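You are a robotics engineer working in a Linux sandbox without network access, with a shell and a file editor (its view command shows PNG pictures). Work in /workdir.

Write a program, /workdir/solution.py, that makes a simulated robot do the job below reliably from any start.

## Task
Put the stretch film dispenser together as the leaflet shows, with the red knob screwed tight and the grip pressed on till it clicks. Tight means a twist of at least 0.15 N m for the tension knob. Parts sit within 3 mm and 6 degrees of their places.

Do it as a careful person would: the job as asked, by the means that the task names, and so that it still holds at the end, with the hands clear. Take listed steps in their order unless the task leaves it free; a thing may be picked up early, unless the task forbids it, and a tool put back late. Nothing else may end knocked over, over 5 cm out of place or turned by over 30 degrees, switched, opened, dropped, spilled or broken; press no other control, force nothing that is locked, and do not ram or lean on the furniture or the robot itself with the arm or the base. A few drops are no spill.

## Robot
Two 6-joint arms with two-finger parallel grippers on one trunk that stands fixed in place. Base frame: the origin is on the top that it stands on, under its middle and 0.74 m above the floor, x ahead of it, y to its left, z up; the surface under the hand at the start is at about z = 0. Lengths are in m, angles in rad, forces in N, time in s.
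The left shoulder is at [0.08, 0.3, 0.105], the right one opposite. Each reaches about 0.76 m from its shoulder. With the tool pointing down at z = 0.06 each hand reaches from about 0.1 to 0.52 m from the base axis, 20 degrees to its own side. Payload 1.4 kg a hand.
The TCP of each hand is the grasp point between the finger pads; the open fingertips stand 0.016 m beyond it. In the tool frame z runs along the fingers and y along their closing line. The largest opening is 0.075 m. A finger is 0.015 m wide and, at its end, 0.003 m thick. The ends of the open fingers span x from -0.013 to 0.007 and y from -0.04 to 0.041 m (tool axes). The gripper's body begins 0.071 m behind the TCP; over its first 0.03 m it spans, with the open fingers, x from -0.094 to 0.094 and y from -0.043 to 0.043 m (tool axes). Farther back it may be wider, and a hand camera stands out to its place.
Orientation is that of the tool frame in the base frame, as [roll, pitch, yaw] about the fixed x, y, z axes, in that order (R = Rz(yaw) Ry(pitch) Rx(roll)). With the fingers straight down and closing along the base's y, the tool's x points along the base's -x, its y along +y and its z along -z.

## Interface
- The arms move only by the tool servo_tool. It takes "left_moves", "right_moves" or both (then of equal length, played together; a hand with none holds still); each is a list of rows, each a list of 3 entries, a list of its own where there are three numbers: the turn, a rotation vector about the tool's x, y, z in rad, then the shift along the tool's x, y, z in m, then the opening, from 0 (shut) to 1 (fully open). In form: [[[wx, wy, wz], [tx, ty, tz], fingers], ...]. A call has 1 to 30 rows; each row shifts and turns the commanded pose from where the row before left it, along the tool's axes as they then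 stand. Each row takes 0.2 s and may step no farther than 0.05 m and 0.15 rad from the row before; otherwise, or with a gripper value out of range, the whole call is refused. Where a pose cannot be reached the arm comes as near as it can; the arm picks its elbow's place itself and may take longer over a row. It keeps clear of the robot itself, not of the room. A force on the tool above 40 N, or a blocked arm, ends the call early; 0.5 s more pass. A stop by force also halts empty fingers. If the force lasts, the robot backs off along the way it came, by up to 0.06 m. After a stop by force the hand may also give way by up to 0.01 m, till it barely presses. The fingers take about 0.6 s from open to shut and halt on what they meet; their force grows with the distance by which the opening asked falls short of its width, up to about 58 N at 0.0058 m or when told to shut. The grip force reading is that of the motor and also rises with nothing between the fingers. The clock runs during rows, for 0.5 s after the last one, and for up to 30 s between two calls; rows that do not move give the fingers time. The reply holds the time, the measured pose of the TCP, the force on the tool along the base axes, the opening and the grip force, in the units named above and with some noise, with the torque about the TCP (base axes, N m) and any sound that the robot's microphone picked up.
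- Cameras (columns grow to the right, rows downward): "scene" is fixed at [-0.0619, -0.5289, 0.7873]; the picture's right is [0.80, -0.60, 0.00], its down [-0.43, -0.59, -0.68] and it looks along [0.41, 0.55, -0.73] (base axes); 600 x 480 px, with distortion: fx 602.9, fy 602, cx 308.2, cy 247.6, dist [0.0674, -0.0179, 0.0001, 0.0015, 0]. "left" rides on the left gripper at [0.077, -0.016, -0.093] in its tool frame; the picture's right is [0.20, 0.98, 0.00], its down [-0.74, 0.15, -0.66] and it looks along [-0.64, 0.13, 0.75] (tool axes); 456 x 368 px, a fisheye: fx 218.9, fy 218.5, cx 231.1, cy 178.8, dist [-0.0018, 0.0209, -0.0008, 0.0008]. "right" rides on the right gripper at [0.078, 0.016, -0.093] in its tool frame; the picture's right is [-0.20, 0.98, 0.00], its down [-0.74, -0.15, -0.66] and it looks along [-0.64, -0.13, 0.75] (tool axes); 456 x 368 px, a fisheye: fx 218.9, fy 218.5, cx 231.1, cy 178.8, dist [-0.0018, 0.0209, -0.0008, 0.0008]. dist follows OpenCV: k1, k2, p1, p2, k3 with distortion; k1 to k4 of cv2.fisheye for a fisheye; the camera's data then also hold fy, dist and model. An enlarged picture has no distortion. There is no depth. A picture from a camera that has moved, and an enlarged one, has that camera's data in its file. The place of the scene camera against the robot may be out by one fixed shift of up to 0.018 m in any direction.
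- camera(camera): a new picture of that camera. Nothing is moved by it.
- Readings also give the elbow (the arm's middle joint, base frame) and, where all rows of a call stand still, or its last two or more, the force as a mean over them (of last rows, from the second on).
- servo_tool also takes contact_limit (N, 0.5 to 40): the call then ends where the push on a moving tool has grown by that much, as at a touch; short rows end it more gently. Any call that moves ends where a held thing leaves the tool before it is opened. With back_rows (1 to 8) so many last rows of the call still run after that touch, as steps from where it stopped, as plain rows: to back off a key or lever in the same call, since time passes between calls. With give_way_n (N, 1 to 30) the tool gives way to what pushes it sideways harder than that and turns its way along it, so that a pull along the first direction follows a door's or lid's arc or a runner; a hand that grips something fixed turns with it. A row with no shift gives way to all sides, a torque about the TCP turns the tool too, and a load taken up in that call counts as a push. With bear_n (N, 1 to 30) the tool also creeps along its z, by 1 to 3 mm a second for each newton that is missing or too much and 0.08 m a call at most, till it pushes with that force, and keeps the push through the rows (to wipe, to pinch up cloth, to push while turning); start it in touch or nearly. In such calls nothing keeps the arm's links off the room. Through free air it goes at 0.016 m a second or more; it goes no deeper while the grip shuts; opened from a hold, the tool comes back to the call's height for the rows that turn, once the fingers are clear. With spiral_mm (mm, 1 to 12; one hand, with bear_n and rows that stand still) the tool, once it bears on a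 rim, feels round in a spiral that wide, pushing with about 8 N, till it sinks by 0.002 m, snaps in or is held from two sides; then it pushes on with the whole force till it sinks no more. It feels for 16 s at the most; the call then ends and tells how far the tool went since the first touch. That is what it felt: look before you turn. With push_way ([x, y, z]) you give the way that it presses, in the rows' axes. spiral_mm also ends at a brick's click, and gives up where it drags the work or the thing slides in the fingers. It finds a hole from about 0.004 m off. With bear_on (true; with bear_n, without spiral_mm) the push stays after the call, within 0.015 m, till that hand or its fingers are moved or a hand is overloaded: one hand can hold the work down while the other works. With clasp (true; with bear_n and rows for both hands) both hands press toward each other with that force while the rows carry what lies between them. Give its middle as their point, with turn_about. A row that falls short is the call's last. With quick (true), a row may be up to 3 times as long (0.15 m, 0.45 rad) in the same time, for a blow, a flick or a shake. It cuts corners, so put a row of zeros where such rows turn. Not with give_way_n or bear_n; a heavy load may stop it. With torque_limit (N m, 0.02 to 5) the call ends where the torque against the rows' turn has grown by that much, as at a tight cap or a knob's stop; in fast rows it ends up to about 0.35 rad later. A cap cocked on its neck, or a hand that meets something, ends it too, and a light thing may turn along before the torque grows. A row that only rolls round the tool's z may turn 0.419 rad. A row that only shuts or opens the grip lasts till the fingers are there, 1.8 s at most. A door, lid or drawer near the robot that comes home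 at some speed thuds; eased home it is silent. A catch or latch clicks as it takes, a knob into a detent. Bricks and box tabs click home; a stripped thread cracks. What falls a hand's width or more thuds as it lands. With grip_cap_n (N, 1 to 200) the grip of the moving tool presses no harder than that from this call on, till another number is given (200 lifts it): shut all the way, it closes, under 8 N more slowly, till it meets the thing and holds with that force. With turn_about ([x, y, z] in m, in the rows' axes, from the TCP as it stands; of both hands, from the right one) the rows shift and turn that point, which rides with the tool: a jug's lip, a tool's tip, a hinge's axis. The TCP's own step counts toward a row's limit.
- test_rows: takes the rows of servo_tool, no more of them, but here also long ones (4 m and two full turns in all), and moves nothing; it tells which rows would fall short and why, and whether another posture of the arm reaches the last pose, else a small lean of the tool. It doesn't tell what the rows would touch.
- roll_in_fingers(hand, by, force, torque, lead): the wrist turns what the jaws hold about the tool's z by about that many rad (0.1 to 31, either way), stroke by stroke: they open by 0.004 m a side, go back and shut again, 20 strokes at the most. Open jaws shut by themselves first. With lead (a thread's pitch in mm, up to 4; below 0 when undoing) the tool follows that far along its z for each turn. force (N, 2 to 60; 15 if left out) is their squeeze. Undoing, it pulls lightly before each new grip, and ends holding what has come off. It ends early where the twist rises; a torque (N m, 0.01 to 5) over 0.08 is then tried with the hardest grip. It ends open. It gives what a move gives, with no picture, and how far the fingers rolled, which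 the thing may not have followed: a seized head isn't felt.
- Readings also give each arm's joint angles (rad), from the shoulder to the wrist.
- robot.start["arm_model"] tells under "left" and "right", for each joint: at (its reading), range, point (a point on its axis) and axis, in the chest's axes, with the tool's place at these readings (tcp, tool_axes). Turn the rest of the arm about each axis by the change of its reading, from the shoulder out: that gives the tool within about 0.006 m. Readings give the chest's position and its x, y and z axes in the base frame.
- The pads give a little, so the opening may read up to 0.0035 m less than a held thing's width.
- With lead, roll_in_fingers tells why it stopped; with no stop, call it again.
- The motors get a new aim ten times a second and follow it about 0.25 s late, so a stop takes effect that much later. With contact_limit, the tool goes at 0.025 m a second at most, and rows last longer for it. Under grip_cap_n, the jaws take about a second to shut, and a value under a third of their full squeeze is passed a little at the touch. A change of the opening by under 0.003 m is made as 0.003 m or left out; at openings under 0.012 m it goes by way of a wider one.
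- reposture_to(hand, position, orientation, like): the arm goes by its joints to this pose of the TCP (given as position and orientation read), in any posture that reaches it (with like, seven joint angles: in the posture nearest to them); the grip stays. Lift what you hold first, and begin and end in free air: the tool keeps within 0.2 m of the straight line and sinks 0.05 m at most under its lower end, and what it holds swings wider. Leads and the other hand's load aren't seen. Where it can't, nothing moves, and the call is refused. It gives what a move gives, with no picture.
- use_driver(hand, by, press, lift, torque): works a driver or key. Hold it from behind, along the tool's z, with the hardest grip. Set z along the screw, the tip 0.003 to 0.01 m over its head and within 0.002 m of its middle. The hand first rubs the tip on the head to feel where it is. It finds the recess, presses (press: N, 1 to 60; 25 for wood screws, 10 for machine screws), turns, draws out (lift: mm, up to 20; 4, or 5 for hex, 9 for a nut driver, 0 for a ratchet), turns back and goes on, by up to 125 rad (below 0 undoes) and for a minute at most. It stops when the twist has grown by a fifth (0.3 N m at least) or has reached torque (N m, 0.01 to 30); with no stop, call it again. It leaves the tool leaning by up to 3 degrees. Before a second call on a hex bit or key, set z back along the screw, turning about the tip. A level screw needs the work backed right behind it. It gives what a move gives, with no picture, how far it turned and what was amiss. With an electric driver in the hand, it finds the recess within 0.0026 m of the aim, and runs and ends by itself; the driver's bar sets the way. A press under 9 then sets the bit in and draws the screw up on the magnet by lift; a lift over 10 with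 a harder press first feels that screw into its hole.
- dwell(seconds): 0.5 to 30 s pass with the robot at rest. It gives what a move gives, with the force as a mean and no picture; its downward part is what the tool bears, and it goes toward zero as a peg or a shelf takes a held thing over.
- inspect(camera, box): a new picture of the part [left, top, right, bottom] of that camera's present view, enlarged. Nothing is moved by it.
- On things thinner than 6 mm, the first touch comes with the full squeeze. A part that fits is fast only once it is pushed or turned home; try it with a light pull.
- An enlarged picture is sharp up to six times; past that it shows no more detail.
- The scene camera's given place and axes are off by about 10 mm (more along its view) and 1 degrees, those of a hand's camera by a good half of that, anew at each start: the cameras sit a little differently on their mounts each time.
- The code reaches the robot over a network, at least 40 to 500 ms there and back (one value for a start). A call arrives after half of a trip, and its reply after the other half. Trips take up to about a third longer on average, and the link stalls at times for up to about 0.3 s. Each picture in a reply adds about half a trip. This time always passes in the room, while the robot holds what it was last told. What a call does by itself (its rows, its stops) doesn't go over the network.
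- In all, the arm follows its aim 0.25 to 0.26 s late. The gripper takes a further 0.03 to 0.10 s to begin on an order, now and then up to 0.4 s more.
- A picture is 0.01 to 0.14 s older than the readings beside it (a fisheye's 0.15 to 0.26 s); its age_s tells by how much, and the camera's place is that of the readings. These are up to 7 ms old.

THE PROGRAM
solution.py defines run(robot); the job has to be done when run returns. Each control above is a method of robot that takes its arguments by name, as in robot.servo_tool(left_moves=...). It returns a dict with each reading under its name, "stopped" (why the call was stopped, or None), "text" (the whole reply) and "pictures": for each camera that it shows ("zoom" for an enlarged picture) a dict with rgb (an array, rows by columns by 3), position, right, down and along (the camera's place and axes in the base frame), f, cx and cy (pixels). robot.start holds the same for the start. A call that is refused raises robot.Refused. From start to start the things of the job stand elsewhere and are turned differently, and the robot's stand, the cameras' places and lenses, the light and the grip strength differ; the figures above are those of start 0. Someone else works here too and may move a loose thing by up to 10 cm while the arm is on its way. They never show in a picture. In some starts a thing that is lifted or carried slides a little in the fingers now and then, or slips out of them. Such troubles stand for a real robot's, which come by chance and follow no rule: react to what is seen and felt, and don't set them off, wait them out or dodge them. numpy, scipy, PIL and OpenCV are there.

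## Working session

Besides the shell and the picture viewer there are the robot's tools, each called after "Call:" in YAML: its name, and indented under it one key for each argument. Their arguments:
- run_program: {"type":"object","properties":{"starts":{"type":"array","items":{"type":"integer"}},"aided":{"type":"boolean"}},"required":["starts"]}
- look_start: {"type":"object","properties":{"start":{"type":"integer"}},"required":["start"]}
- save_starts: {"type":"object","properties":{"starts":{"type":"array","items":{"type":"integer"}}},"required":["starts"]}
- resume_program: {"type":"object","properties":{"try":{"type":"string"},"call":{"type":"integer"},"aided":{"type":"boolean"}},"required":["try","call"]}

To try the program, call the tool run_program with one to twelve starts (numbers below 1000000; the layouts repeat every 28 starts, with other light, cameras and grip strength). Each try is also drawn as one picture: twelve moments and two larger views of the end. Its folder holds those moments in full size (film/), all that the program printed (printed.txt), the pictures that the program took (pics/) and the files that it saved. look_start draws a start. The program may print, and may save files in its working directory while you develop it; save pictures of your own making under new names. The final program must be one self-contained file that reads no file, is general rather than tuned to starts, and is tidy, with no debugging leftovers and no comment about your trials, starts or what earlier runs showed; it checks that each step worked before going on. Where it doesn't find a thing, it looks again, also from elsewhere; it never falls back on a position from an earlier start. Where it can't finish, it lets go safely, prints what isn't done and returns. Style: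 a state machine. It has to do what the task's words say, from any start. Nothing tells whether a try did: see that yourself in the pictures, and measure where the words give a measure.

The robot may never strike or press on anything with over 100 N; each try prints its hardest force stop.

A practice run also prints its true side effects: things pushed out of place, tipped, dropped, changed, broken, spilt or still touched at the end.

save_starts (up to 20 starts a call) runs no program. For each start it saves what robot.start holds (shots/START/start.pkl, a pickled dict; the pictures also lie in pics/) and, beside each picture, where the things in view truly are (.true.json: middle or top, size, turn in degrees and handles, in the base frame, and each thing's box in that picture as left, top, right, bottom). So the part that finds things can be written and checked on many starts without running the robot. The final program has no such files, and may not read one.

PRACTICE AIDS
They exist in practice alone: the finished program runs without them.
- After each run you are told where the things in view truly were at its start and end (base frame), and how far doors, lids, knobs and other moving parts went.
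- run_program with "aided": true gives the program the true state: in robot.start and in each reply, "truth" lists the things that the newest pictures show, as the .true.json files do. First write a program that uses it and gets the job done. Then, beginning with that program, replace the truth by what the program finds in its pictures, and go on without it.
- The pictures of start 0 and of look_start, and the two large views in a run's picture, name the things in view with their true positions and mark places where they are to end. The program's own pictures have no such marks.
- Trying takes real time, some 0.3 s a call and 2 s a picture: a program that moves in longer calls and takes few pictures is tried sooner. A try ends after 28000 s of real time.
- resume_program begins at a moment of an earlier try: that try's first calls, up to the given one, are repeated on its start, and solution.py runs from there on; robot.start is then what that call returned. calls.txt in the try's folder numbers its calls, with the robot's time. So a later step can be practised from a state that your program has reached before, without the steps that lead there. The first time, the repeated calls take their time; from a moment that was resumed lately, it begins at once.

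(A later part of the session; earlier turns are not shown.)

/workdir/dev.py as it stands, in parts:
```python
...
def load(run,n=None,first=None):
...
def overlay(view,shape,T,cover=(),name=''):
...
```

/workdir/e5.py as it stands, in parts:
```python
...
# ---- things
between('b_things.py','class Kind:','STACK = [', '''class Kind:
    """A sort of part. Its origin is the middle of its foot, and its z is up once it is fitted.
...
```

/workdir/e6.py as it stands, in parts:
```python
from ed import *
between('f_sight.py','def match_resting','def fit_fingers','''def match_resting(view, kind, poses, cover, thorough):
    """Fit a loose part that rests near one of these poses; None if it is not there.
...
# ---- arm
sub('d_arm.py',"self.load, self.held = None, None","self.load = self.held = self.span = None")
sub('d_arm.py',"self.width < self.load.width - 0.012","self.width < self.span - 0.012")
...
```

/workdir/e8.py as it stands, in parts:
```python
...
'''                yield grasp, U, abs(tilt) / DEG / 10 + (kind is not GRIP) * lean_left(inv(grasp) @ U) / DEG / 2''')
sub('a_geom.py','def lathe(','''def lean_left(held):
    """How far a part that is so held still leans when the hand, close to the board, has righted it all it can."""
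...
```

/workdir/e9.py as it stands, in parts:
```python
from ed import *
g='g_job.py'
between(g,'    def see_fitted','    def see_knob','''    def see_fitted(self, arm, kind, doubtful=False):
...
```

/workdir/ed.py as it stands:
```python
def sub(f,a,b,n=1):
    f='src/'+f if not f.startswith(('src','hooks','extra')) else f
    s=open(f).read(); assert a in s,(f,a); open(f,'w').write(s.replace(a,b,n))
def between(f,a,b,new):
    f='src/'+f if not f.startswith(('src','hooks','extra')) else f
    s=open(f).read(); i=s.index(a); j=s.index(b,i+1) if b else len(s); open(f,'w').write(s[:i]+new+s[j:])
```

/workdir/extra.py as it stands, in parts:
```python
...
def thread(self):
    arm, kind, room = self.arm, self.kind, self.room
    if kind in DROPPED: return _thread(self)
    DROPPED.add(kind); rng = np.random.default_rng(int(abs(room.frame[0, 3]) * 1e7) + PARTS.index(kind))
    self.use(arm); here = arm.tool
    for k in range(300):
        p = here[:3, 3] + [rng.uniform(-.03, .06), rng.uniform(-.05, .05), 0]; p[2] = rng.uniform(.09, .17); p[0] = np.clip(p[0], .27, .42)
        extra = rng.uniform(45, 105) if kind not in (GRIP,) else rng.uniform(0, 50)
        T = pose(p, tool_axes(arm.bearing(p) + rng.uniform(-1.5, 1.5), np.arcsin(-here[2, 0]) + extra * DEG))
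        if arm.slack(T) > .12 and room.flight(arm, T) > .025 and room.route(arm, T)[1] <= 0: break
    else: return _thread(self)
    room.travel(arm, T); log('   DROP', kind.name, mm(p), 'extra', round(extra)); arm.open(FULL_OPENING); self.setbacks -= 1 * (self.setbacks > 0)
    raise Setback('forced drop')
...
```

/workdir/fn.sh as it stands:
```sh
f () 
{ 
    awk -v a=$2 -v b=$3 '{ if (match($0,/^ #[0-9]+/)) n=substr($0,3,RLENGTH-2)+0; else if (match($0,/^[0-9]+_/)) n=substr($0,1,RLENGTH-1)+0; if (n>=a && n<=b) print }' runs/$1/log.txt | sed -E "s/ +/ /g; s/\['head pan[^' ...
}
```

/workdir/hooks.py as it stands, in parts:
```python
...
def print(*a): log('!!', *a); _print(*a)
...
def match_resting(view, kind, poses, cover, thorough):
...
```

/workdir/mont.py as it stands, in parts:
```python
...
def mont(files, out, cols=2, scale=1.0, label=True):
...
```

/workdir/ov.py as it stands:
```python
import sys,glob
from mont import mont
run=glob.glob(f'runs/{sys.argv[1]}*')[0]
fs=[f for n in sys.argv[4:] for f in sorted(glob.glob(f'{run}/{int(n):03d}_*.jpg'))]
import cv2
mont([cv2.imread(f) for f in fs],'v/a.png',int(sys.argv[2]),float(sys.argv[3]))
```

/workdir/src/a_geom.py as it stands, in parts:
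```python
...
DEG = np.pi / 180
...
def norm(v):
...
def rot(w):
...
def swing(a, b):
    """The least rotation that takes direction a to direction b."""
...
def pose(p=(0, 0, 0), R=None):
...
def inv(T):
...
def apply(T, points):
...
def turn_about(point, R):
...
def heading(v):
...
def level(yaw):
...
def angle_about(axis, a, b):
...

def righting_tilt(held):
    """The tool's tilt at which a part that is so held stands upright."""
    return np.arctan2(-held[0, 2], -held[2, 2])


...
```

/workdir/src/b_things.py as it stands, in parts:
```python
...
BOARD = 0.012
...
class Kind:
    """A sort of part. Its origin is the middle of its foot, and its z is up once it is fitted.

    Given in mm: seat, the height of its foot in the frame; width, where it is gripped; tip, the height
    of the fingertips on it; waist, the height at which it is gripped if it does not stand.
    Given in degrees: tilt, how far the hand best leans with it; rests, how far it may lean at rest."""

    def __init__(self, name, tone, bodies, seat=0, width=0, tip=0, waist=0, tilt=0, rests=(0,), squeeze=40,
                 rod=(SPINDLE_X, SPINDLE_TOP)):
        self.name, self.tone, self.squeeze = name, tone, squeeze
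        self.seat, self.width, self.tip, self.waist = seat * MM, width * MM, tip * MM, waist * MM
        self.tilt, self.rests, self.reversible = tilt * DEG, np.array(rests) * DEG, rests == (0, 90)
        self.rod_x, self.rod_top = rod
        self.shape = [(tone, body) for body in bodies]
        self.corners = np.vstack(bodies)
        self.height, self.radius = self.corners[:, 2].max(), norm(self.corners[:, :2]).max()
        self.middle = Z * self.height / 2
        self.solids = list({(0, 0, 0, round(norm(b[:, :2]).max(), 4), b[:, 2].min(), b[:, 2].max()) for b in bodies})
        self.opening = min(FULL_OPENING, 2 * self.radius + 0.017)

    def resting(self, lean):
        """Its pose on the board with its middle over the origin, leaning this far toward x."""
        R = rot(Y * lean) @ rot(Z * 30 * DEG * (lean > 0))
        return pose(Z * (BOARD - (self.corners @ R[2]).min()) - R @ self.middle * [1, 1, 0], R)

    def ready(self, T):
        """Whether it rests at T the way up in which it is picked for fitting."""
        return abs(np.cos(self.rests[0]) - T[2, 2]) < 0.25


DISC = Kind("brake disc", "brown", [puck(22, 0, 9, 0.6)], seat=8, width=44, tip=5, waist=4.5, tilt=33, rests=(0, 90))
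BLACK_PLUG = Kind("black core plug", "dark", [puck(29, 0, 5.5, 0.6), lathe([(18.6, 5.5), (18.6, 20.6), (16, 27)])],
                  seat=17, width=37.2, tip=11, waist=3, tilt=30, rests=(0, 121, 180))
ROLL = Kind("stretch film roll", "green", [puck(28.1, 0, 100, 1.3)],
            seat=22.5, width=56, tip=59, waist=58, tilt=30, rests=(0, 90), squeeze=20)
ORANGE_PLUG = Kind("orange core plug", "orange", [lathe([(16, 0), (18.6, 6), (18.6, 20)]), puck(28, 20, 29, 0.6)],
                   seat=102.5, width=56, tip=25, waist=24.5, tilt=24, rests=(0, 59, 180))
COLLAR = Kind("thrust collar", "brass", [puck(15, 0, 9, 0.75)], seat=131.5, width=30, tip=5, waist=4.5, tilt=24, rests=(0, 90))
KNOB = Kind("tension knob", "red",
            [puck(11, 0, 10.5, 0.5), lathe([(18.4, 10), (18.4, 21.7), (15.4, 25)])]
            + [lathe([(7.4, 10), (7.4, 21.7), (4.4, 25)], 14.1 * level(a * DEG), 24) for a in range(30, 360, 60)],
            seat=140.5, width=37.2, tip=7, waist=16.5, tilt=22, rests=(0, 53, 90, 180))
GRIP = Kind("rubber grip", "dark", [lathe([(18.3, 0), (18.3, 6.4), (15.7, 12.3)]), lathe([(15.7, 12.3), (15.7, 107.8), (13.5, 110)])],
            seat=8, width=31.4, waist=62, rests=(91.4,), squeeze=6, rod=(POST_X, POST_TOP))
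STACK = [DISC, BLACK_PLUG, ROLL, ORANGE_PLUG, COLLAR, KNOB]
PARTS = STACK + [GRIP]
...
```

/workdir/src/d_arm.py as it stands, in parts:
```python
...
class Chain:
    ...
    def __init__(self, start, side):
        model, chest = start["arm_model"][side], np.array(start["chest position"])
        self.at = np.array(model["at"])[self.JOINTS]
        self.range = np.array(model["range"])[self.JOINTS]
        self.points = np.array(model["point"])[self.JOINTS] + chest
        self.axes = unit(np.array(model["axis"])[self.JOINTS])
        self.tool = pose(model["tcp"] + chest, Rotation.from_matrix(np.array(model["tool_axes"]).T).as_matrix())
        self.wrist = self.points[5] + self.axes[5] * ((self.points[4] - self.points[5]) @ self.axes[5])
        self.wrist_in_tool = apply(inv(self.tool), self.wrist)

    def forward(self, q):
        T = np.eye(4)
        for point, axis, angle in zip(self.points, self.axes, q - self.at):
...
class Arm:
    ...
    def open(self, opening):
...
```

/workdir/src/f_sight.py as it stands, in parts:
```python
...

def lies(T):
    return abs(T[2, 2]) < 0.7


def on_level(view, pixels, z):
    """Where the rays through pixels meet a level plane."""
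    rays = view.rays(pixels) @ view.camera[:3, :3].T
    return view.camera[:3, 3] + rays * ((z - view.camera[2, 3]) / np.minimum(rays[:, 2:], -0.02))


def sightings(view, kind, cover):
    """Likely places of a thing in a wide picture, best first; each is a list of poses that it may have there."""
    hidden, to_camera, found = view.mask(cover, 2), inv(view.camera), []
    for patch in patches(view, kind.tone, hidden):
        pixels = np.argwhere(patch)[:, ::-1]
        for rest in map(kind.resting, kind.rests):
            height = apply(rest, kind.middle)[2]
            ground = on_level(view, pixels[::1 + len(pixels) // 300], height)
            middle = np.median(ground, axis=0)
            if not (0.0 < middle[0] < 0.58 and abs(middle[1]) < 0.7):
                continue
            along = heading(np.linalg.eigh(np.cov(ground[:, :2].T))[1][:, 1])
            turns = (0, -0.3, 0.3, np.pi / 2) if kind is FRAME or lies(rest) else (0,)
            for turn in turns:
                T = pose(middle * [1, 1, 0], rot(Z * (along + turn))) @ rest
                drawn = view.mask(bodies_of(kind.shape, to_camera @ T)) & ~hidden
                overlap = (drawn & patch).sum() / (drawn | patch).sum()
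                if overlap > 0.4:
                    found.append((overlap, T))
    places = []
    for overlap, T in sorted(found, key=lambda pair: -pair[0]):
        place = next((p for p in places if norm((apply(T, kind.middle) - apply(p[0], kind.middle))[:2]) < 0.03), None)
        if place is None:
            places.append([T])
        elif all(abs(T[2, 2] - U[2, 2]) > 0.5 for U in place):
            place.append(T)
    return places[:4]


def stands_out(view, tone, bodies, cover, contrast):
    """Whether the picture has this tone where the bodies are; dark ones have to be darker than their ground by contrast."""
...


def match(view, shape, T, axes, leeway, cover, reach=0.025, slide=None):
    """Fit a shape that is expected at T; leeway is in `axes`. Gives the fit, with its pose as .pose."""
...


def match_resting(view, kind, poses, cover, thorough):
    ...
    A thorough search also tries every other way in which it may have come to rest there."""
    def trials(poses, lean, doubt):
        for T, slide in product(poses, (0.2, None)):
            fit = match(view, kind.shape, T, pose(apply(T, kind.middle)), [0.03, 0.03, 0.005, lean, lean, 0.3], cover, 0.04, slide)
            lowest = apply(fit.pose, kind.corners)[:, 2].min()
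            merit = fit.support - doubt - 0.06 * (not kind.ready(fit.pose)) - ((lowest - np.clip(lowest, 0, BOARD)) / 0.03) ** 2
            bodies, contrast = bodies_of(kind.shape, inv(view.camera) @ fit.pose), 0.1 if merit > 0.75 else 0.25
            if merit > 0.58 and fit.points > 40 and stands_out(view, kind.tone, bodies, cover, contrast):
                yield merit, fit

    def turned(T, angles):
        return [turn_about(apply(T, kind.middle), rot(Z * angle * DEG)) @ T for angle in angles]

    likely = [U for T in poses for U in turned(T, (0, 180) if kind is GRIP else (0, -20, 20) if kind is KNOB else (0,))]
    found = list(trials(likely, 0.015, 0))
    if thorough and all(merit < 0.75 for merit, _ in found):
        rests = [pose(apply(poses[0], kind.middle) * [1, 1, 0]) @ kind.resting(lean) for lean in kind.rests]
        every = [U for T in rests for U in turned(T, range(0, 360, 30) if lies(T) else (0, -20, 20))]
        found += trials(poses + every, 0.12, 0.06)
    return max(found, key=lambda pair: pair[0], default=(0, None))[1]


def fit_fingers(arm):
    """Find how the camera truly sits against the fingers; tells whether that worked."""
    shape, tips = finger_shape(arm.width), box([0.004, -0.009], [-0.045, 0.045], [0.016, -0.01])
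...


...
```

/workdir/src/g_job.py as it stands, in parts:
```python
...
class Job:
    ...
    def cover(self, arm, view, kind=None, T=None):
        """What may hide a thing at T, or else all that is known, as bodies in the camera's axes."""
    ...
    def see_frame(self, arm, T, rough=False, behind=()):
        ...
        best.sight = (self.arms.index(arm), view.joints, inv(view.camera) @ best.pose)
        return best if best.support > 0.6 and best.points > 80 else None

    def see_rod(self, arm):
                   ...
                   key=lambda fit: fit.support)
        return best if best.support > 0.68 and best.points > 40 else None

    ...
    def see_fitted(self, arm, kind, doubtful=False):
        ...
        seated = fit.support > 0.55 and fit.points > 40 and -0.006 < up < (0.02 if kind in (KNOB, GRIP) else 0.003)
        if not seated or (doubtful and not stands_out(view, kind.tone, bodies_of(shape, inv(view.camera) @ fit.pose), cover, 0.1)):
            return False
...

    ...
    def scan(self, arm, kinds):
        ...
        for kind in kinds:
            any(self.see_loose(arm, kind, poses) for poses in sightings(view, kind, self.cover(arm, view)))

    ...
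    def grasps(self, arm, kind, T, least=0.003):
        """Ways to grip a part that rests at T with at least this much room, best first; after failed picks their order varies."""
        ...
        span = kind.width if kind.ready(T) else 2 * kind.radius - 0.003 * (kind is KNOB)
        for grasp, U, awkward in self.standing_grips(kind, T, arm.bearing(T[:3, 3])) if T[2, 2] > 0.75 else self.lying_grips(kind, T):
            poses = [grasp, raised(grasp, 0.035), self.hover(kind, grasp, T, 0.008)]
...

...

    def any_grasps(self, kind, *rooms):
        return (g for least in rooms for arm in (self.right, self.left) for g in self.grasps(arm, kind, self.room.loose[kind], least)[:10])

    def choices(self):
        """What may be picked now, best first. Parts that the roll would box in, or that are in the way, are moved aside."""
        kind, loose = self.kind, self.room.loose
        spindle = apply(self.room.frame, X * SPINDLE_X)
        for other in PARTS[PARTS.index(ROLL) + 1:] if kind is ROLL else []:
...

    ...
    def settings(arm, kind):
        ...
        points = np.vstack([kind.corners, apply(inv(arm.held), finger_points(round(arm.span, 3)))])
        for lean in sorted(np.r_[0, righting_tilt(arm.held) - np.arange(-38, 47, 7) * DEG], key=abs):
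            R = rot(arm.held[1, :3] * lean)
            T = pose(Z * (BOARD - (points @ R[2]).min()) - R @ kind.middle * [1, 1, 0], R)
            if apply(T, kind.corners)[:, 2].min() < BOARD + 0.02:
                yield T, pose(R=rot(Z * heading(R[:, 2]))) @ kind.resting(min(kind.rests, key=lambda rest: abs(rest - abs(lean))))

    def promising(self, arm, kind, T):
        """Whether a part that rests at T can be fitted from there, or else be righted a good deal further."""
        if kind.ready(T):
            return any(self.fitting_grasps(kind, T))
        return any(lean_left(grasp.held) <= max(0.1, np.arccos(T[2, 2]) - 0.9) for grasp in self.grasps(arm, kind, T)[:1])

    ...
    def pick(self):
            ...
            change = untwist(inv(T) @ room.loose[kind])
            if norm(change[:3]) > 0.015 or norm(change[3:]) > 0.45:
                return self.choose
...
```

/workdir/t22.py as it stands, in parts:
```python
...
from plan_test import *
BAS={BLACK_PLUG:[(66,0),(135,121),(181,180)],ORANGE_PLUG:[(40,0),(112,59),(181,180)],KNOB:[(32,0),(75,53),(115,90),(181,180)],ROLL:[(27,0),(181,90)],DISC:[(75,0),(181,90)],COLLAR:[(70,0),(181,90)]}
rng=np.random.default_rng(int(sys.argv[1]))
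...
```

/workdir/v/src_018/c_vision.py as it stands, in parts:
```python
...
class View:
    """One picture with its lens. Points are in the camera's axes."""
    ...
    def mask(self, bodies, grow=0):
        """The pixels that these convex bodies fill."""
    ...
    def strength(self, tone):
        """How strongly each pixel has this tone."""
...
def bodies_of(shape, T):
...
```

```bash
cd /workdir && cat > e10.py <<'EOF'
from ed import *
g='g_job.py'; b='b_things.py'; s='f_sight.py'
sub(b,'''    Given in degrees: tilt, how far the hand best leans with it; rests, how far it may lean at rest."""''',
'''    Given in degrees: tilt, how far the hand best leans with it; rests, the leans in which it can rest,
    each with the greatest lean from which it settles into that one."""''')
sub(b,"tilt=0, rests=(0,), squeeze=40,","tilt=0, rests=((0, 0),), squeeze=40,")
sub(b,"self.tilt, self.rests, self.reversible = tilt * DEG, np.array(rests) * DEG, rests == (0, 90)",
"self.tilt, (self.rests, self.settles) = tilt * DEG, np.array(rests).T * DEG\n        self.reversible = rests[-1][0] == 90")
sub(b,"waist=4.5, tilt=33, rests=(0, 90))","waist=4.5, tilt=33,\n            rests=((0, 60), (90, 90)))")
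sub(b,"rests=(0, 121, 180)","rests=((0, 60), (121, 129), (180, 180))")
sub(b,"rests=(0, 90), squeeze=20","rests=((0, 22), (90, 90)), squeeze=20")
sub(b,"rests=(0, 59, 180)","rests=((0, 36), (59, 106), (180, 180))")
sub(b,"waist=4.5, tilt=24, rests=(0, 90))","waist=4.5, tilt=24,\n              rests=((0, 60), (90, 90)))")
sub(b,"rests=(0, 53, 90, 180)","rests=((0, 28), (53, 70), (90, 106), (180, 180))")
sub(b,"rests=(91.4,)","rests=((91.4, 91.4),)")
sub(b,'''    def ready(self, T):''','''    def settled(self, T):
        """A pose of it, with its lean changed to the nearest one at rest."""
        lean = min(self.rests, key=lambda rest: abs(rest - lean_of(T)))
        return turn_about(apply(T, self.middle), swing(T[:3, 2], np.sin(lean) * level(heading(T[:3, 2])) + np.cos(lean) * Z)) @ T

    def ready(self, T):''')
sub('a_geom.py','def righting_tilt','''def lean_of(T):
    return np.arccos(np.clip(T[2, 2], -1, 1))


def righting_tilt''')
between(s,'def stands_out','def match(', '''def stands_out(view, tone, bodies, cover, faintly):
    """Whether the picture has this tone where the bodies are, clearly or else faintly."""
    free = ~view.mask(cover, 3)
    inner = view.mask(bodies)
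    rim = view.mask(bodies, 10) & ~inner & free
    if (inner & free).sum() < 200 or rim.sum() < 50:
        return False
    if tone == "dark":
        return np.percentile(view.light[rim], 65) - np.median(view.light[inner & free]) > (0.1 if faintly else 0.25)
    return (view.strength(tone)[inner & free] > 0.15).mean() > (0.2 if faintly else 0.45)


''')
between(s,'    def trials','def fit_fingers','''    def trials(poses, lean, doubt):
        for T, slide in product(poses, (0.2, None)):
            fit = match(view, kind.shape, T, pose(apply(T, kind.middle)), [0.03, 0.03, 0.005, lean, lean, 0.3], cover, 0.04, slide)
            lowest, askew = apply(fit.pose, kind.corners)[:, 2].min(), np.abs(kind.rests - lean_of(fit.pose)).min()
            merit = fit.support - doubt - 0.06 * (not kind.ready(fit.pose)) - 0.25 * askew
            merit -= ((lowest - np.clip(lowest, 0, BOARD)) / 0.03) ** 2
            bodies = bodies_of(kind.shape, inv(view.camera) @ fit.pose)
            if merit > 0.58 and fit.points > 40 and stands_out(view, kind.tone, bodies, cover, merit > 0.73):
                yield merit, fit

    def turned(T, angles):
        return [turn_about(apply(T, kind.middle), rot(Z * angle * DEG)) @ T for angle in angles]

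    turns = (0, 180) if kind is GRIP else (0, -20, 20) if kind is KNOB else (0,)
    found = list(trials([U for T in poses for U in turned(kind.settled(T), turns)], 0.015, 0))
    if thorough and all(merit < 0.75 for merit, _ in found):
        rests = [pose(apply(poses[0], kind.middle) * [1, 1, 0]) @ kind.resting(lean) for lean in kind.rests]
        every = [U for T in rests for U in turned(T, range(0, 360, 30) if lies(T) else turns)]
        found += trials(poses + every, 0.1, 0.04)
    return max(found, key=lambda pair: pair[0], default=(0, None))[1]


''')
sub(g,"bodies_of(shape, inv(view.camera) @ fit.pose), cover, 0.1)","bodies_of(shape, inv(view.camera) @ fit.pose), cover, True)")
sub(g,"if norm(change[:3]) > 0.015 or norm(change[3:]) > 0.45:","if norm(change[:3]) > 0.015 or norm(change[3:] / [1, 1, 3]) > 0.17:")
between(g,"        for lean in sorted(np.r_[0, righting","    def promising",'''        for lean in sorted(np.r_[0, righting_tilt(arm.held) - np.arange(-38, 47, 7) * DEG], key=abs):
            R = rot(arm.held[1, :3] * lean)
            T = pose(Z * (BOARD - (points @ R[2]).min()) - R @ kind.middle * [1, 1, 0], R)
            for rest, most in zip(kind.rests, kind.settles):
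                if rest - 5 * DEG <= abs(lean) <= most + 2 * DEG and apply(T, kind.corners)[:, 2].min() < BOARD + 0.02:
                    yield T, pose(R=rot(Z * heading(R[:, 2]))) @ kind.resting(rest)

''')
sub(g,"np.arccos(T[2, 2]) - 0.9)","lean_of(T) - 0.9)")
between(g,"    def any_grasps","    def choices",'''    def any_grasps(self, kind, *rooms):
        """The grasps of a loose part by either hand; the right one goes first unless the part is far from it."""
        T = self.room.loose[kind]
        arms = sorted(self.arms, key=lambda arm: norm(T[:3, 3] - arm.base) + 0.17 * (arm is self.left))
        return (grasp for least in rooms for arm in arms for grasp in self.grasps(arm, kind, T, least)[:10])

''')
sub('d_arm.py','''        self.wrist_in_tool = apply(inv(self.tool), self.wrist)
''','''        self.wrist_in_tool = apply(inv(self.tool), self.wrist)
        # The arm sways when its elbow is almost straight, so that is counted as out of range.
        self.range[2, 0] = self.at[2] - angle_about(self.axes[1], *np.diff(self.points[1:4], axis=0)) + 0.33
''')
EOF
python3 e10.py; sed -i 's/BAS={BLACK_PLUG:\[(66,0),(135,121)/BAS={BLACK_PLUG:[(66,0),(115,180),(135,121)/' t22.py; (timeout 550 python3 t22.py 1 24 > v/o1.txt 2>&1 &) ; timeout 550 python3 plan_test.py > v/o2.txt 2>&1; sleep 15; cat v/o1.txt v/o2.txt | head -50
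```

```text
9 black  180 at [ 12.  184.3] h153: blaL29 t-30>32 =118 blaL21 t-20>46 =55 DONE 7s
5 orange 180 at [  75.  -154.9] h-166: oraR24 t-30>46 =104 oraR46 t-20>39 =0 DONE 6s
16 tensio 53 at [  74.1 -212.3] h146: tenR51 t-20>33 =0 DONE 1s
18 stretc 90 at [ 37.3 165.9] h58: thrR22 t24>24 =0 strL15 t44>-46 =0 DONE 6s
4 tensio 53 at [ 132.9 -263.5] h-139: tenR8 t32>-21 =0 DONE 1s
19 orange 180 at [  24.9 -252. ] h-176: oraR26 t-30>46 =104 oraR50 t-20>39 =0 DONE 7s
18 black  180 at [ 44.1 226.4] h-76: blaL35 t-30>32 =118 blaL25 t-20>46 =55 DONE 7s
10 brake  90 at [107.    6.8] h174: braL-5 t32>-38 =20 DONE 4s
6 black  180 at [ 67.1 117.5] h-28: blaL12 t44>-17 =119 blaL23 t-20>46 =55 DONE 9s
19 orange 180 at [  32.2 -236.2] h76: oraR26 t-30>46 =104 oraR51 t-20>39 =0 DONE 7s
17 tensio 180 at [  71.7 -196.2] h95: tenR26 t-30>46 =104 tenR19 t-20>46 =24 DONE 4s
11 stretc 90 at [88.6 83.8] h123: thrR4 t36>36 =0 strL20 t44>-46 =0 DONE 5s
8 tensio 180 at [ 43.  -98.2] h136: tenR15 t44>-38 =98 tenR32 t-30>46 =14 DONE 10s
10 orange 59 at [ -31.6 -226.7] h-98: oraR54 t32>-27 =0 DONE 3s
8 black  180 at [127.9  94.6] h102: blaL23 t44>-17 =119 blaL16 t-30>46 =45 DONE 5s
7 brake  90 at [-12.3  81.5] h-111: braL6 t0>46 =44 DONE 4s
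7 black  180 at [123.  260.2] h45: blaL22 t-30>32 =118 blaL44 t-20>46 =55 DONE 4s
19 orange 180 at [  45.9 -258.6] h112: oraR26 t-30>46 =104 oraR32 t-20>39 =0 DONE 8s
2 tensio 90 at [  33.7 -384. ] h130: tenR6 t32>-38 =20 DONE 1s
17 stretc 90 at [ 92.8 126.1] h76: strL18 t-20>46 =24 DONE 6s
12 tensio 90 at [13.1 78.3] h-141: tenL5 t-10>-38 =62 tenL21 t-20>33 =0 DONE 1s
18 orange 59 at [  45.2 -184.7] h161: oraR50 t-20>39 =0 DONE 3s
16 black  121 at [-23.2 240.9] h-143: blaL19 t44>-38 =39 DONE 2s
7 brake  90 at [-0.4 87.9] h12: braL8 t44>-38 =8 DONE 3s
0 0.115 braL16 blaL16 strL84 oraR16> oraL68 thrL9 tenR24> tenL25 rubR47 9s
1 0.115 braL16 blaL26 strL78 oraR20> oraL49 thrL19 tenR22> tenL25 rubR6 6s
2 0.115 braL21 blaL26 strL98 oraR33> oraL49 thrL20 tenR68> tenL25 rubR82 6s
3 0.115 braL9 blaL20 thrR19> strL99 oraR11> oraL26 thrL49 tenR28> tenL25 rubR44 8s
4 0.115 braL10 blaL40 strL65 oraR19> oraL48 thrL22 tenR28> tenL25 rubR82 6s
5 0.115 braL21 blaL32 thrR19> strL69 oraR26> oraL26 thrL49 tenR14> tenL25 rubR82 9s
6 0.165 braL11 blaL21 strL60 oraR25> oraL49 thrL23 rubR18> tenR8> tenL40 rubR82 7s
7 0.065 braL16 blaL16 strL97 oraR17> oraL33 thrR16> thrL33 tenR14> tenL55 rubR44 11s
8 0.215 braL32 blaL8 strL101 oraL18 thrL17 tenR22> tenL42 rubR47 5s
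9 0.115 braL18 blaL17 thrR20> strL82 oraR31> oraL26 thrL49 tenR25> tenL25 rubR52 8s
10 0.115 braL16 blaL21 strL85 oraR30> oraL49 thrL36 tenR37> tenL25 rubR13 6s
11 0.065 braL35 blaL16 thrR3> strL88 oraR16> oraL24 thrL33 tenR45> tenL55 rubR22> rubR75 8s
12 0.115 braL27 blaL34 strL67 oraL52 thrL20 tenR44> tenL25 rubR16> rubR82 4s
13 0.215 braL16 blaL23 strL58 oraL16 thrL61 tenR12> tenL42 rubR56 4s
14 0.115 braL21 blaL16 strL96 oraR25> oraL68 thrL8 tenR24> tenL25 rubR75 6s
15 0.115 braL8> braL30 blaL53 strL88 oraR33> oraL52 thrL32 tenR29> tenL25 rubR10 9s
16 0.065 braL18 blaL19 strL98 oraR28> oraL33 thrL13 tenR15> tenL55 rubR82 6s
17 0.115 braL10 blaL26 strL72 oraR18> oraL49 thrL17 tenL39 rubR40 5s
18 0.115 braL7 blaL19 thrR22> strL84 oraR16> oraL26 thrL49 tenL39 rubR21 7s
19 0.115 braL21 blaL21 strL88 oraL28 thrL28 tenL39 rubR24 3s
```

```bash
cd /workdir && . ./fn.sh; f 019_start33 500 510 "travel|park|== (choose|recover|survey)" | head -16; python3 cl.py 019_start33 "== thread rubber grip right call 60" 14 | cut -c1-900;  python3 ov.py 019_start33 4 0.7 612 613 614 615 616 632 633 635
```

```text
501_see_loose NO 0.48 n39 left tension knob [559.7 -14.6 35.7] shift [-11.9 -2.7 -1.3] lean 93 h 114 err [263.6 86.8 7. ] ttilt 42
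502_see_loose ok 0.98 n209 left tension knob [291.8 -83. 20.2] shift [-4.4 -0.8 -2.9] lean 41 h -65 err [ 4.2 -0.5 1.6] ttilt 42
== pick tension knob left call 502 cpu 125
505_see_loose ok 0.84 n155 right tension knob [286.9 -84.6 17.6] shift [-4.8 -1.6 -2.6] lean 41 h -64 err [-0.4 -2. -1. ] ttilt 42
 #506 810.1s r line<line n5 [284.8 -92.1 74.5] F [-1.0, -1.1, 1.2] Tz -0.02 w 0.0597 0.0 
 miss [-1.9 1.2 0.2] [0.2 0.1 0. ]
507_see_loose ok 0.84 n135 right tension knob [286.5 -84.9 17.1] shift [-0.4 -0.3 -0.5] lean 42 h -65 err [-0.9 -2.4 -1.6] ttilt 42
 #508 812.4s r line<line n4 [282.4 -93.9 59. ] F [-0.2, -4.2, 10.4] Tz 0.05 w 0.0595 0.0 
 miss [-3.9 -0. 15.2] [ 1.2 1.4 -0.2]
 #509 814.0s r retrace<come_down n5 [283.4 -92.5 77.1] F [-1.1, -1.0, -1.4] Tz 0.01 w 0.0597 0.0 
!! Setback: something is in the way of the right fingers
 #510 815.9s r line<line n6 [283.3 -92. 126.5] F [0.3, 0.2, -1.1] Tz 0.01 w 0.0597 0.1 
 miss [ 0.4 0.7 -0.8] [-0.5 0. 0.2]
== pick tension knob right call 510 cpu 127

== thread rubber grip right call 604 cpu 156 |605r travel z202.1 F(-3.6,-4.6,-3.2) T0.03 |606r travel z209.2 F(-1.2,2.2,-0.5) T0.02 |607l travel z175.2 F(1.2,2.0,1.1) T-0.01 (-56.3,-0.4,122.4 F-0.3)
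613_see_frame NO 0.74 n53 {'blue': 0.72, 'orange': 1.0, 'steel': 0.67} right shift at tip [ 0.3 -4.4 -2.6] tilt [-0. 0.4] err [ 4.
614_see_rod NO 0.72 n39 right shift at tip [-0.3 -3.6 -0.1]
 fused [-56.7 -1. 125.1] [-1.7 -0.1] middle [-58.3 -1.1 180. ] truly [-58. 2. 181.] 2 (-56.6,0.4,120.1 F-0.2) (-55.3,0.4,116. F0.1) (-55.8,0.8,112.7 F1.4) (-56.8,-0.7,108.3 F-0.8) (-55.8,-0.3,107.4 F1.1) (-55.,-0.1,107.2 F1.2) W(-54.5,-0.,107.1 F-0.2) W(-53.8,-0.2,107.2 F0.9) (-54.9,0.4,106.5 F2.4) W(-55.1,0.5,106.4 F2.3) W(-54.3,1.2,106.6 F2.1) (-55.9,0.9,123.4 F-0.4)
633_see_frame NO 0.79 n56 {'blue': 0.77, 'green': 1.0, 'steel': 0.69, 'orange': 1.0} right shift at tip [-0.1 -3.9 -1.7] tilt [0. 
634_see_rod NO 0.78 n36 right shift at tip [ 0.5 -3.2 0.2]
 fused [-56.4 0.9 123.2] [ 0.5 -0.1] middle [-55.9 0.8 178.2] truly [-56. 4. 179.] 1 (-57.3,-1.1,121.7 F-0.4) (-55.4,-0.3,116.6 F0.1) (-56.6,1.,112.3 F-0.3) (-54.3,0.6,107.8 F0.9) (-56.,0.9,107.5 F1.0) (-55.8,1.,107. F1.6) W(-56.3,-2.5,103.6 F0.3) (-55.6,-2.9,102.4 F0.7) (-55.2,-2.6,102.1 F3.2) W(-54.4,-2.,101.8 F0.9) W(-55.8,-1.7,87.4 F-0.2) (-54.6,-1.1,83.9 F2.2) W(-55.5,-1.1,76.8 F-0.2) (-54.6,-1.,76.2 F3.0) W(-54.9,-0.2,70.3 F1.6) (-53.4,-0.1,69.3 F5.7) W(-52.9,-0.1,60.2 F3.6) |655r open z136.2 F(-0.2,0.4,-0.7) T0.02
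== check_seat rubber grip right call 656 cpu 162
658_see_fitted ok 0.80 n164 left rubber grip -0.6 [0.269, 0.116, 0.077] 0
== choose rubber grip right call 658 cpu 163
== press rubber grip right call 658 cpu 163 |659r travel z240. F(-1.1,-0.5,-1.7) T0.01 |660r travel z262.6 F(-0.7,0.3,-1.9) T0.02 |661l travel z189.2 F(0.2,0.4,-0.3) T-0.02 |663l open z189.2 F(-0.5,-0.6,-1.0) T-0.02 |672  ['heard: snap'] |674l open z179.6 F(-0.8,0.9,-1.4) T-0.01
== choose rubber grip left call 674 cpu 165
== finish rubber grip left call 674 cpu 165 |675l open z179.6 F(0.1,0.2,-0.2) T-0.02 |676l travel z263.9 F(0.4,-0.5,0.2) T-0.03 |677r open z262.6 F(-0.2,0.0,-0.5) T-0.01
!! The dispenser is put together.
```

View /workdir/v/a.png

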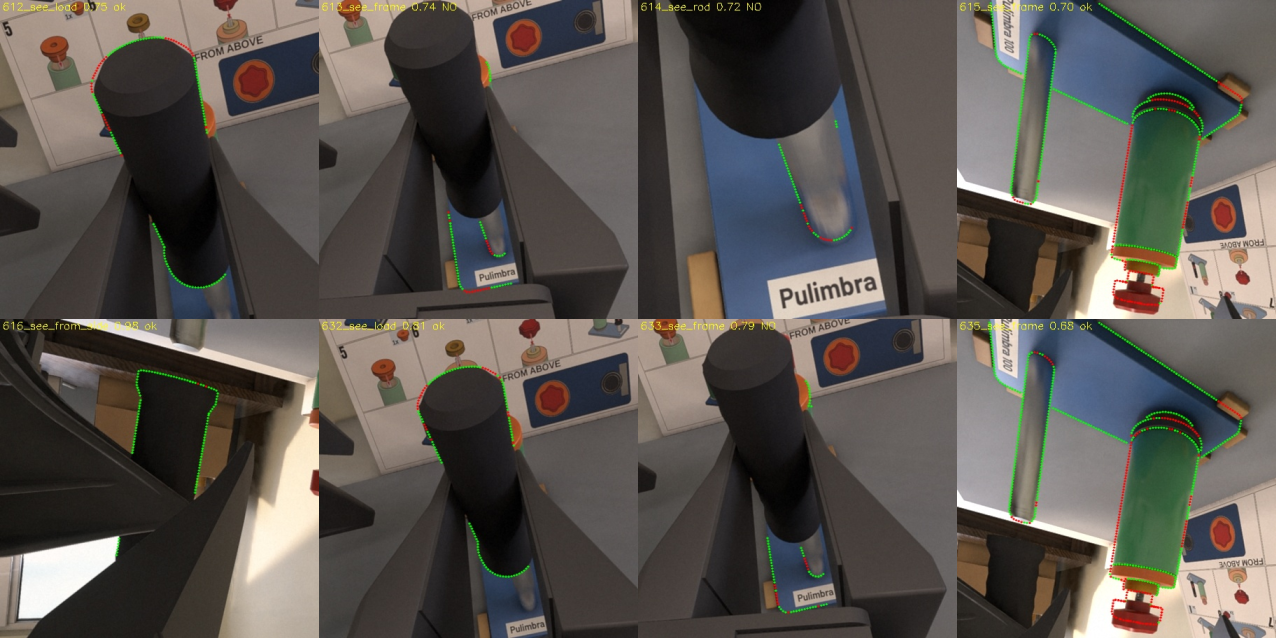

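```bash
cd /workdir && for n in knob "orange core" "black core" "disc" collar roll grip; do echo -n "$n: "; cat runs/019*/log.txt | grep "see_loose ok" | grep "$n" | sed -E 's/.*lean (\S+) .*ttilt (\S+)/\2:\1/' | grep -vE "^[01]:[0-3]$" | sort -n | uniq | tr '\n' ' '; echo; done; . ./fn.sh; f 019_start28 404 410 | head -20; cat > e11.py <<'EOF'
from ed import *
g='g_job.py'; b='b_things.py'; s='f_sight.py'
between(s,'def lies','def on_level','')
sub('a_geom.py','def righting_tilt','''def lies(T):
    return 0.5 < lean_of(T) < np.pi - 0.5


def righting_tilt''')
between(b,'    def ready','DISC =','''    def ready(self, T):
        """Whether it rests at T in a way from which it can be picked and fitted."""
        return lean_of(T) <= 0.5 or lies(T) and self.rests[0] > 0


''')
sub(b,"seat=8, width=31.4, waist=62, rests=((91.4, 91.4),),","seat=8, width=31.4, tip=62, waist=62, tilt=40, rests=((91.4, 91.4), (0, 0)),")
sub(g,"if T[2, 2] > 0.75 else","if lean_of(T) <= 0.5 else")
sub(s,"def sightings(view, kind, cover):","def sightings(view, kind, cover, thorough=False):")
sub(s,"for rest in map(kind.resting, kind.rests):","for rest in map(kind.resting, kind.rests if thorough else kind.rests[:1]):")
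sub(g,"for poses in sightings(view, kind, self.cover(arm, view)))","for poses in sightings(view, kind, self.cover(arm, view), self.setbacks > 0))")
sub(g,"return best if best.support > 0.6 and best.points > 80 else None","return best if best.support > 0.6 and best.points > (45 if best.support > 0.7 and not rough else 80) else None")
sub(g,"best.support > 0.68 and best.points > 40","best.support > 0.68 and best.points > 30")
EOF
python3 e11.py
```

```text
knob: 0:180 42:41 42:42 51:51 51:52 53:52 53:53 
orange core: 60:59 60:60 
black core: 121:120 121:121 180:155 180:163 180:164 180:179 180:180 
disc: 180:1 
collar: 0:6 
roll: 90:89 90:90 90:91 
grip: 91:102 91:85 91:88 91:91 91:92 91:93 100:101 
404_see_fitted ok 0.99 n149 right orange core plug -0.8 [0.368, 0.115, 0.129] 0
== choose orange core plug left call 404 cpu 68
== pick thrust collar left call 404 cpu 68
 #405 623.3s r travel<park n20 [ 293.6 -403.1 271.6] F [0.0, -0.5, 1.1] Tz 0.04 w 0.073 0.0 
 #406 630.1s l travel<pick n30 [295.4 15.7 93.4] F [-0.4, 0.8, 1.1] Tz 0.02 w 0.0473 0.1 
407_see_loose ok 0.92 n135 left thrust collar [292.8 39. 12.3] shift [-1.7 6.6 0.4] lean 1 h -168 err [-5.2 3. -0.2] ttilt 0
!! Setback: there is too little room round the thrust collar
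== recover thrust collar left call 407 cpu 69
== choose thrust collar left call 407 cpu 69
== pick thrust collar left call 407 cpu 69
 #408 632.7s l travel<pick n3 [293.2 21.9 86.5] F [-0.8, 2.8, -0.1] Tz 0.06 w 0.0473 0.0 
409_see_loose ok 0.93 n142 left thrust collar [292.6 39.8 12.2] shift [-0.2 0.8 -0.1] lean 1 h -123 err [-5.5 3.7 -0.3] ttilt 0
 #410 634.5s l line<line n5 [293.7 20.7 53.4] F [-0.4, -0.1, 0.8] Tz 0.03 w 0.0473 0.0 
 miss [ 0.8 -0.8 4. ] [-0.8 -0.4 -0. ]
```

```bash
cd /workdir && cat > t26.py <<'EOF'
"""replay match_resting calls of runs; print those that disagree with the truth or differ from before"""
from dev import *
import sys
K={q.name:q for q in PARTS}; ims=[]; tot=bad=0
for run in sorted(glob.glob(f'runs/{sys.argv[1]}*')):
    D={d['n']:d for d in pickle.load(open(run+'/dump.pkl','rb'))}; f=open(run+'/mr.pkl','rb')
    while True:
        try: m=pickle.load(f)
        except EOFError: break
        if not m['thorough']: continue
        v=View(list(D[m['n']]['r']['pictures'].values())[0]); v.camera=m['camera']; k=K[m['kind']]; t=m['truth']
        near=norm(apply(m['poses'][0],k.middle)-t['centre'])<0.05
        t0=time.time(); fit=match_resting(v,k,m['poses'],[b.astype(float) for b in m['cover']],True); tot+=1
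        if fit:
            e=apply(fit.pose,k.middle)-t['centre']; dl=np.degrees(lean_of(fit.pose))-t['tilt']
            if k.reversible: dl=(dl+90)%180-90
            wrong=norm(e)>0.035 or abs(dl)>7
        else: wrong=near
        if wrong:
            bad+=1; print(run[9:],m['n'],k.name,'truth',t['tilt'],fit and (round(fit.support,2),fit.points,round(np.degrees(lean_of(fit.pose))),e*1e3),'was',m['out'] and round(m['out'][0],2),f'{time.time()-t0:.1f}s')
            ims.append(overlay(v,k.shape,fit.pose if fit else m['poses'][0],m['cover'],f"{m['n']} {k.name} {bool(fit)}"))
print(tot,bad)
if ims: mont(ims[:12],'v/a.png',4,0.7)
EOF
time python3 t26.py 019 | head -30
```

```text
start28 308 rubber grip truth 91 None was None 0.9s
start33 590 rubber grip truth 100 None was 0.67 1.2s
start45 76 brake disc truth 180 (np.float64(0.99), 164, 1, array([ 24.2, -53.9,  -1.6])) was 1.0 0.1s
start45 171 black core plug truth 180 (np.float64(1.0), 162, 154, array([ -1.7, -14.4,   0.2])) was 1.0 1.1s
start45 200 black core plug truth 180 (np.float64(1.0), 160, 155, array([ -1.1, -14.6,   0.5])) was 1.0 1.1s
start45 233 black core plug truth 121 None was None 1.0s
start45 442 rubber grip truth 91 None was 0.65 0.9s
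start45 537 thrust collar truth 0 (np.float64(0.83), 45, 6, array([ 35.9, -48.3,   7.6])) was 0.89 0.7s
start45 581 thrust collar truth 0 (np.float64(1.0), 59, 2, array([ 20.4, -31.3,   8.7])) was 1.0 0.7s
start45 639 rubber grip truth 91 (np.float64(0.72), 127, 103, array([-20.3, -13. ,   4.2])) was 0.72 0.9s
288 10
real	2m35.097s
user	2m33.486s
sys	0m1.744s
```

View /workdir/v/a.png

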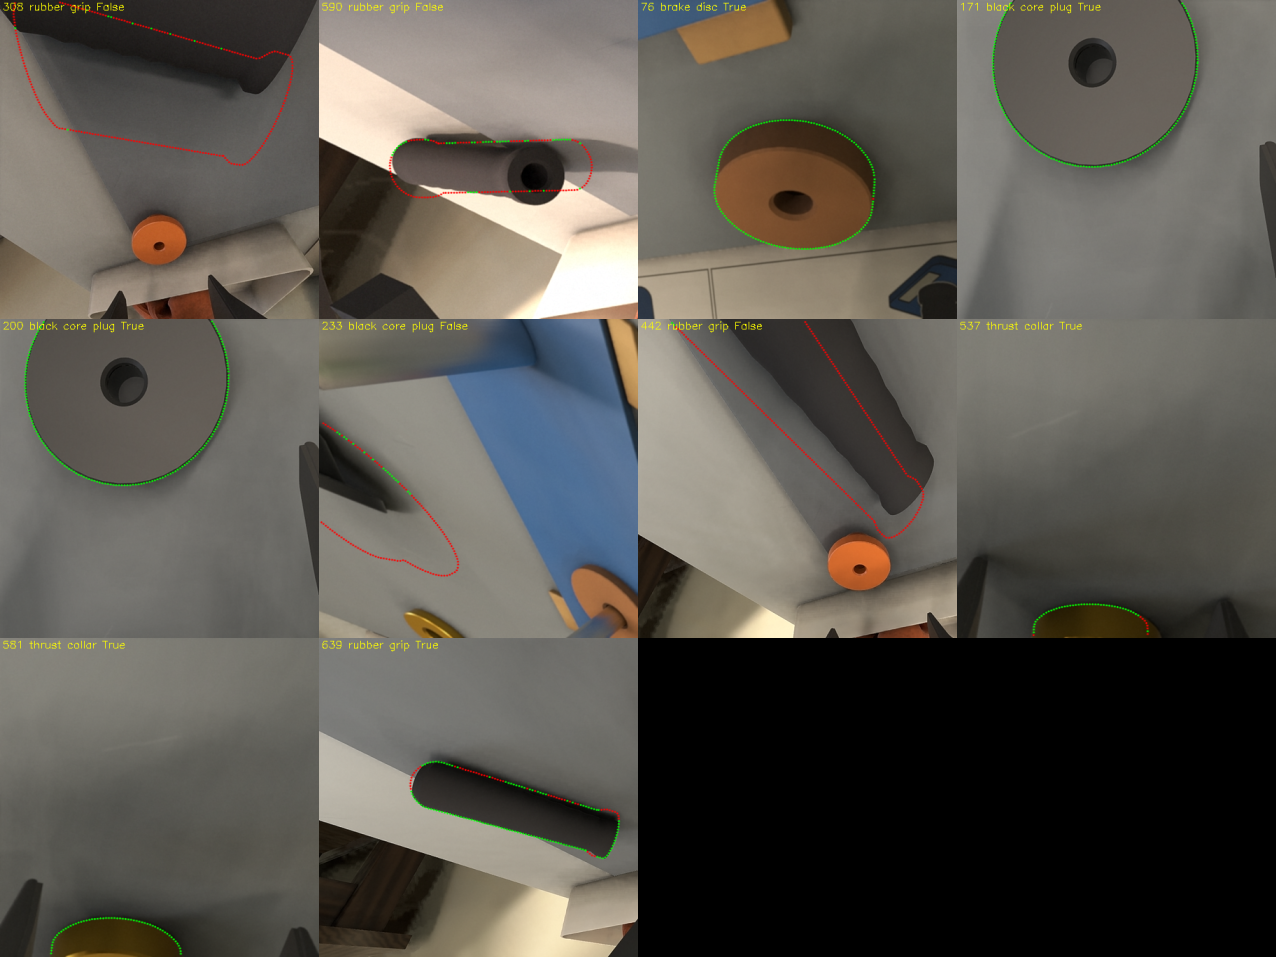

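```bash
cd /workdir && python3 - <<'EOF'
from ed import *
sub('f_sight.py',"- 0.25 * askew","- 0.3 * max(0, askew - 0.12)")
EOF
sed -i 's/rng.uniform(45, 105) if kind not in (GRIP,) else rng.uniform(0, 50)/rng.uniform(55, 120) if kind not in (GRIP,) else rng.uniform(0, 80)/' extra.py
python3 build.py
```

```text
(no output)
```

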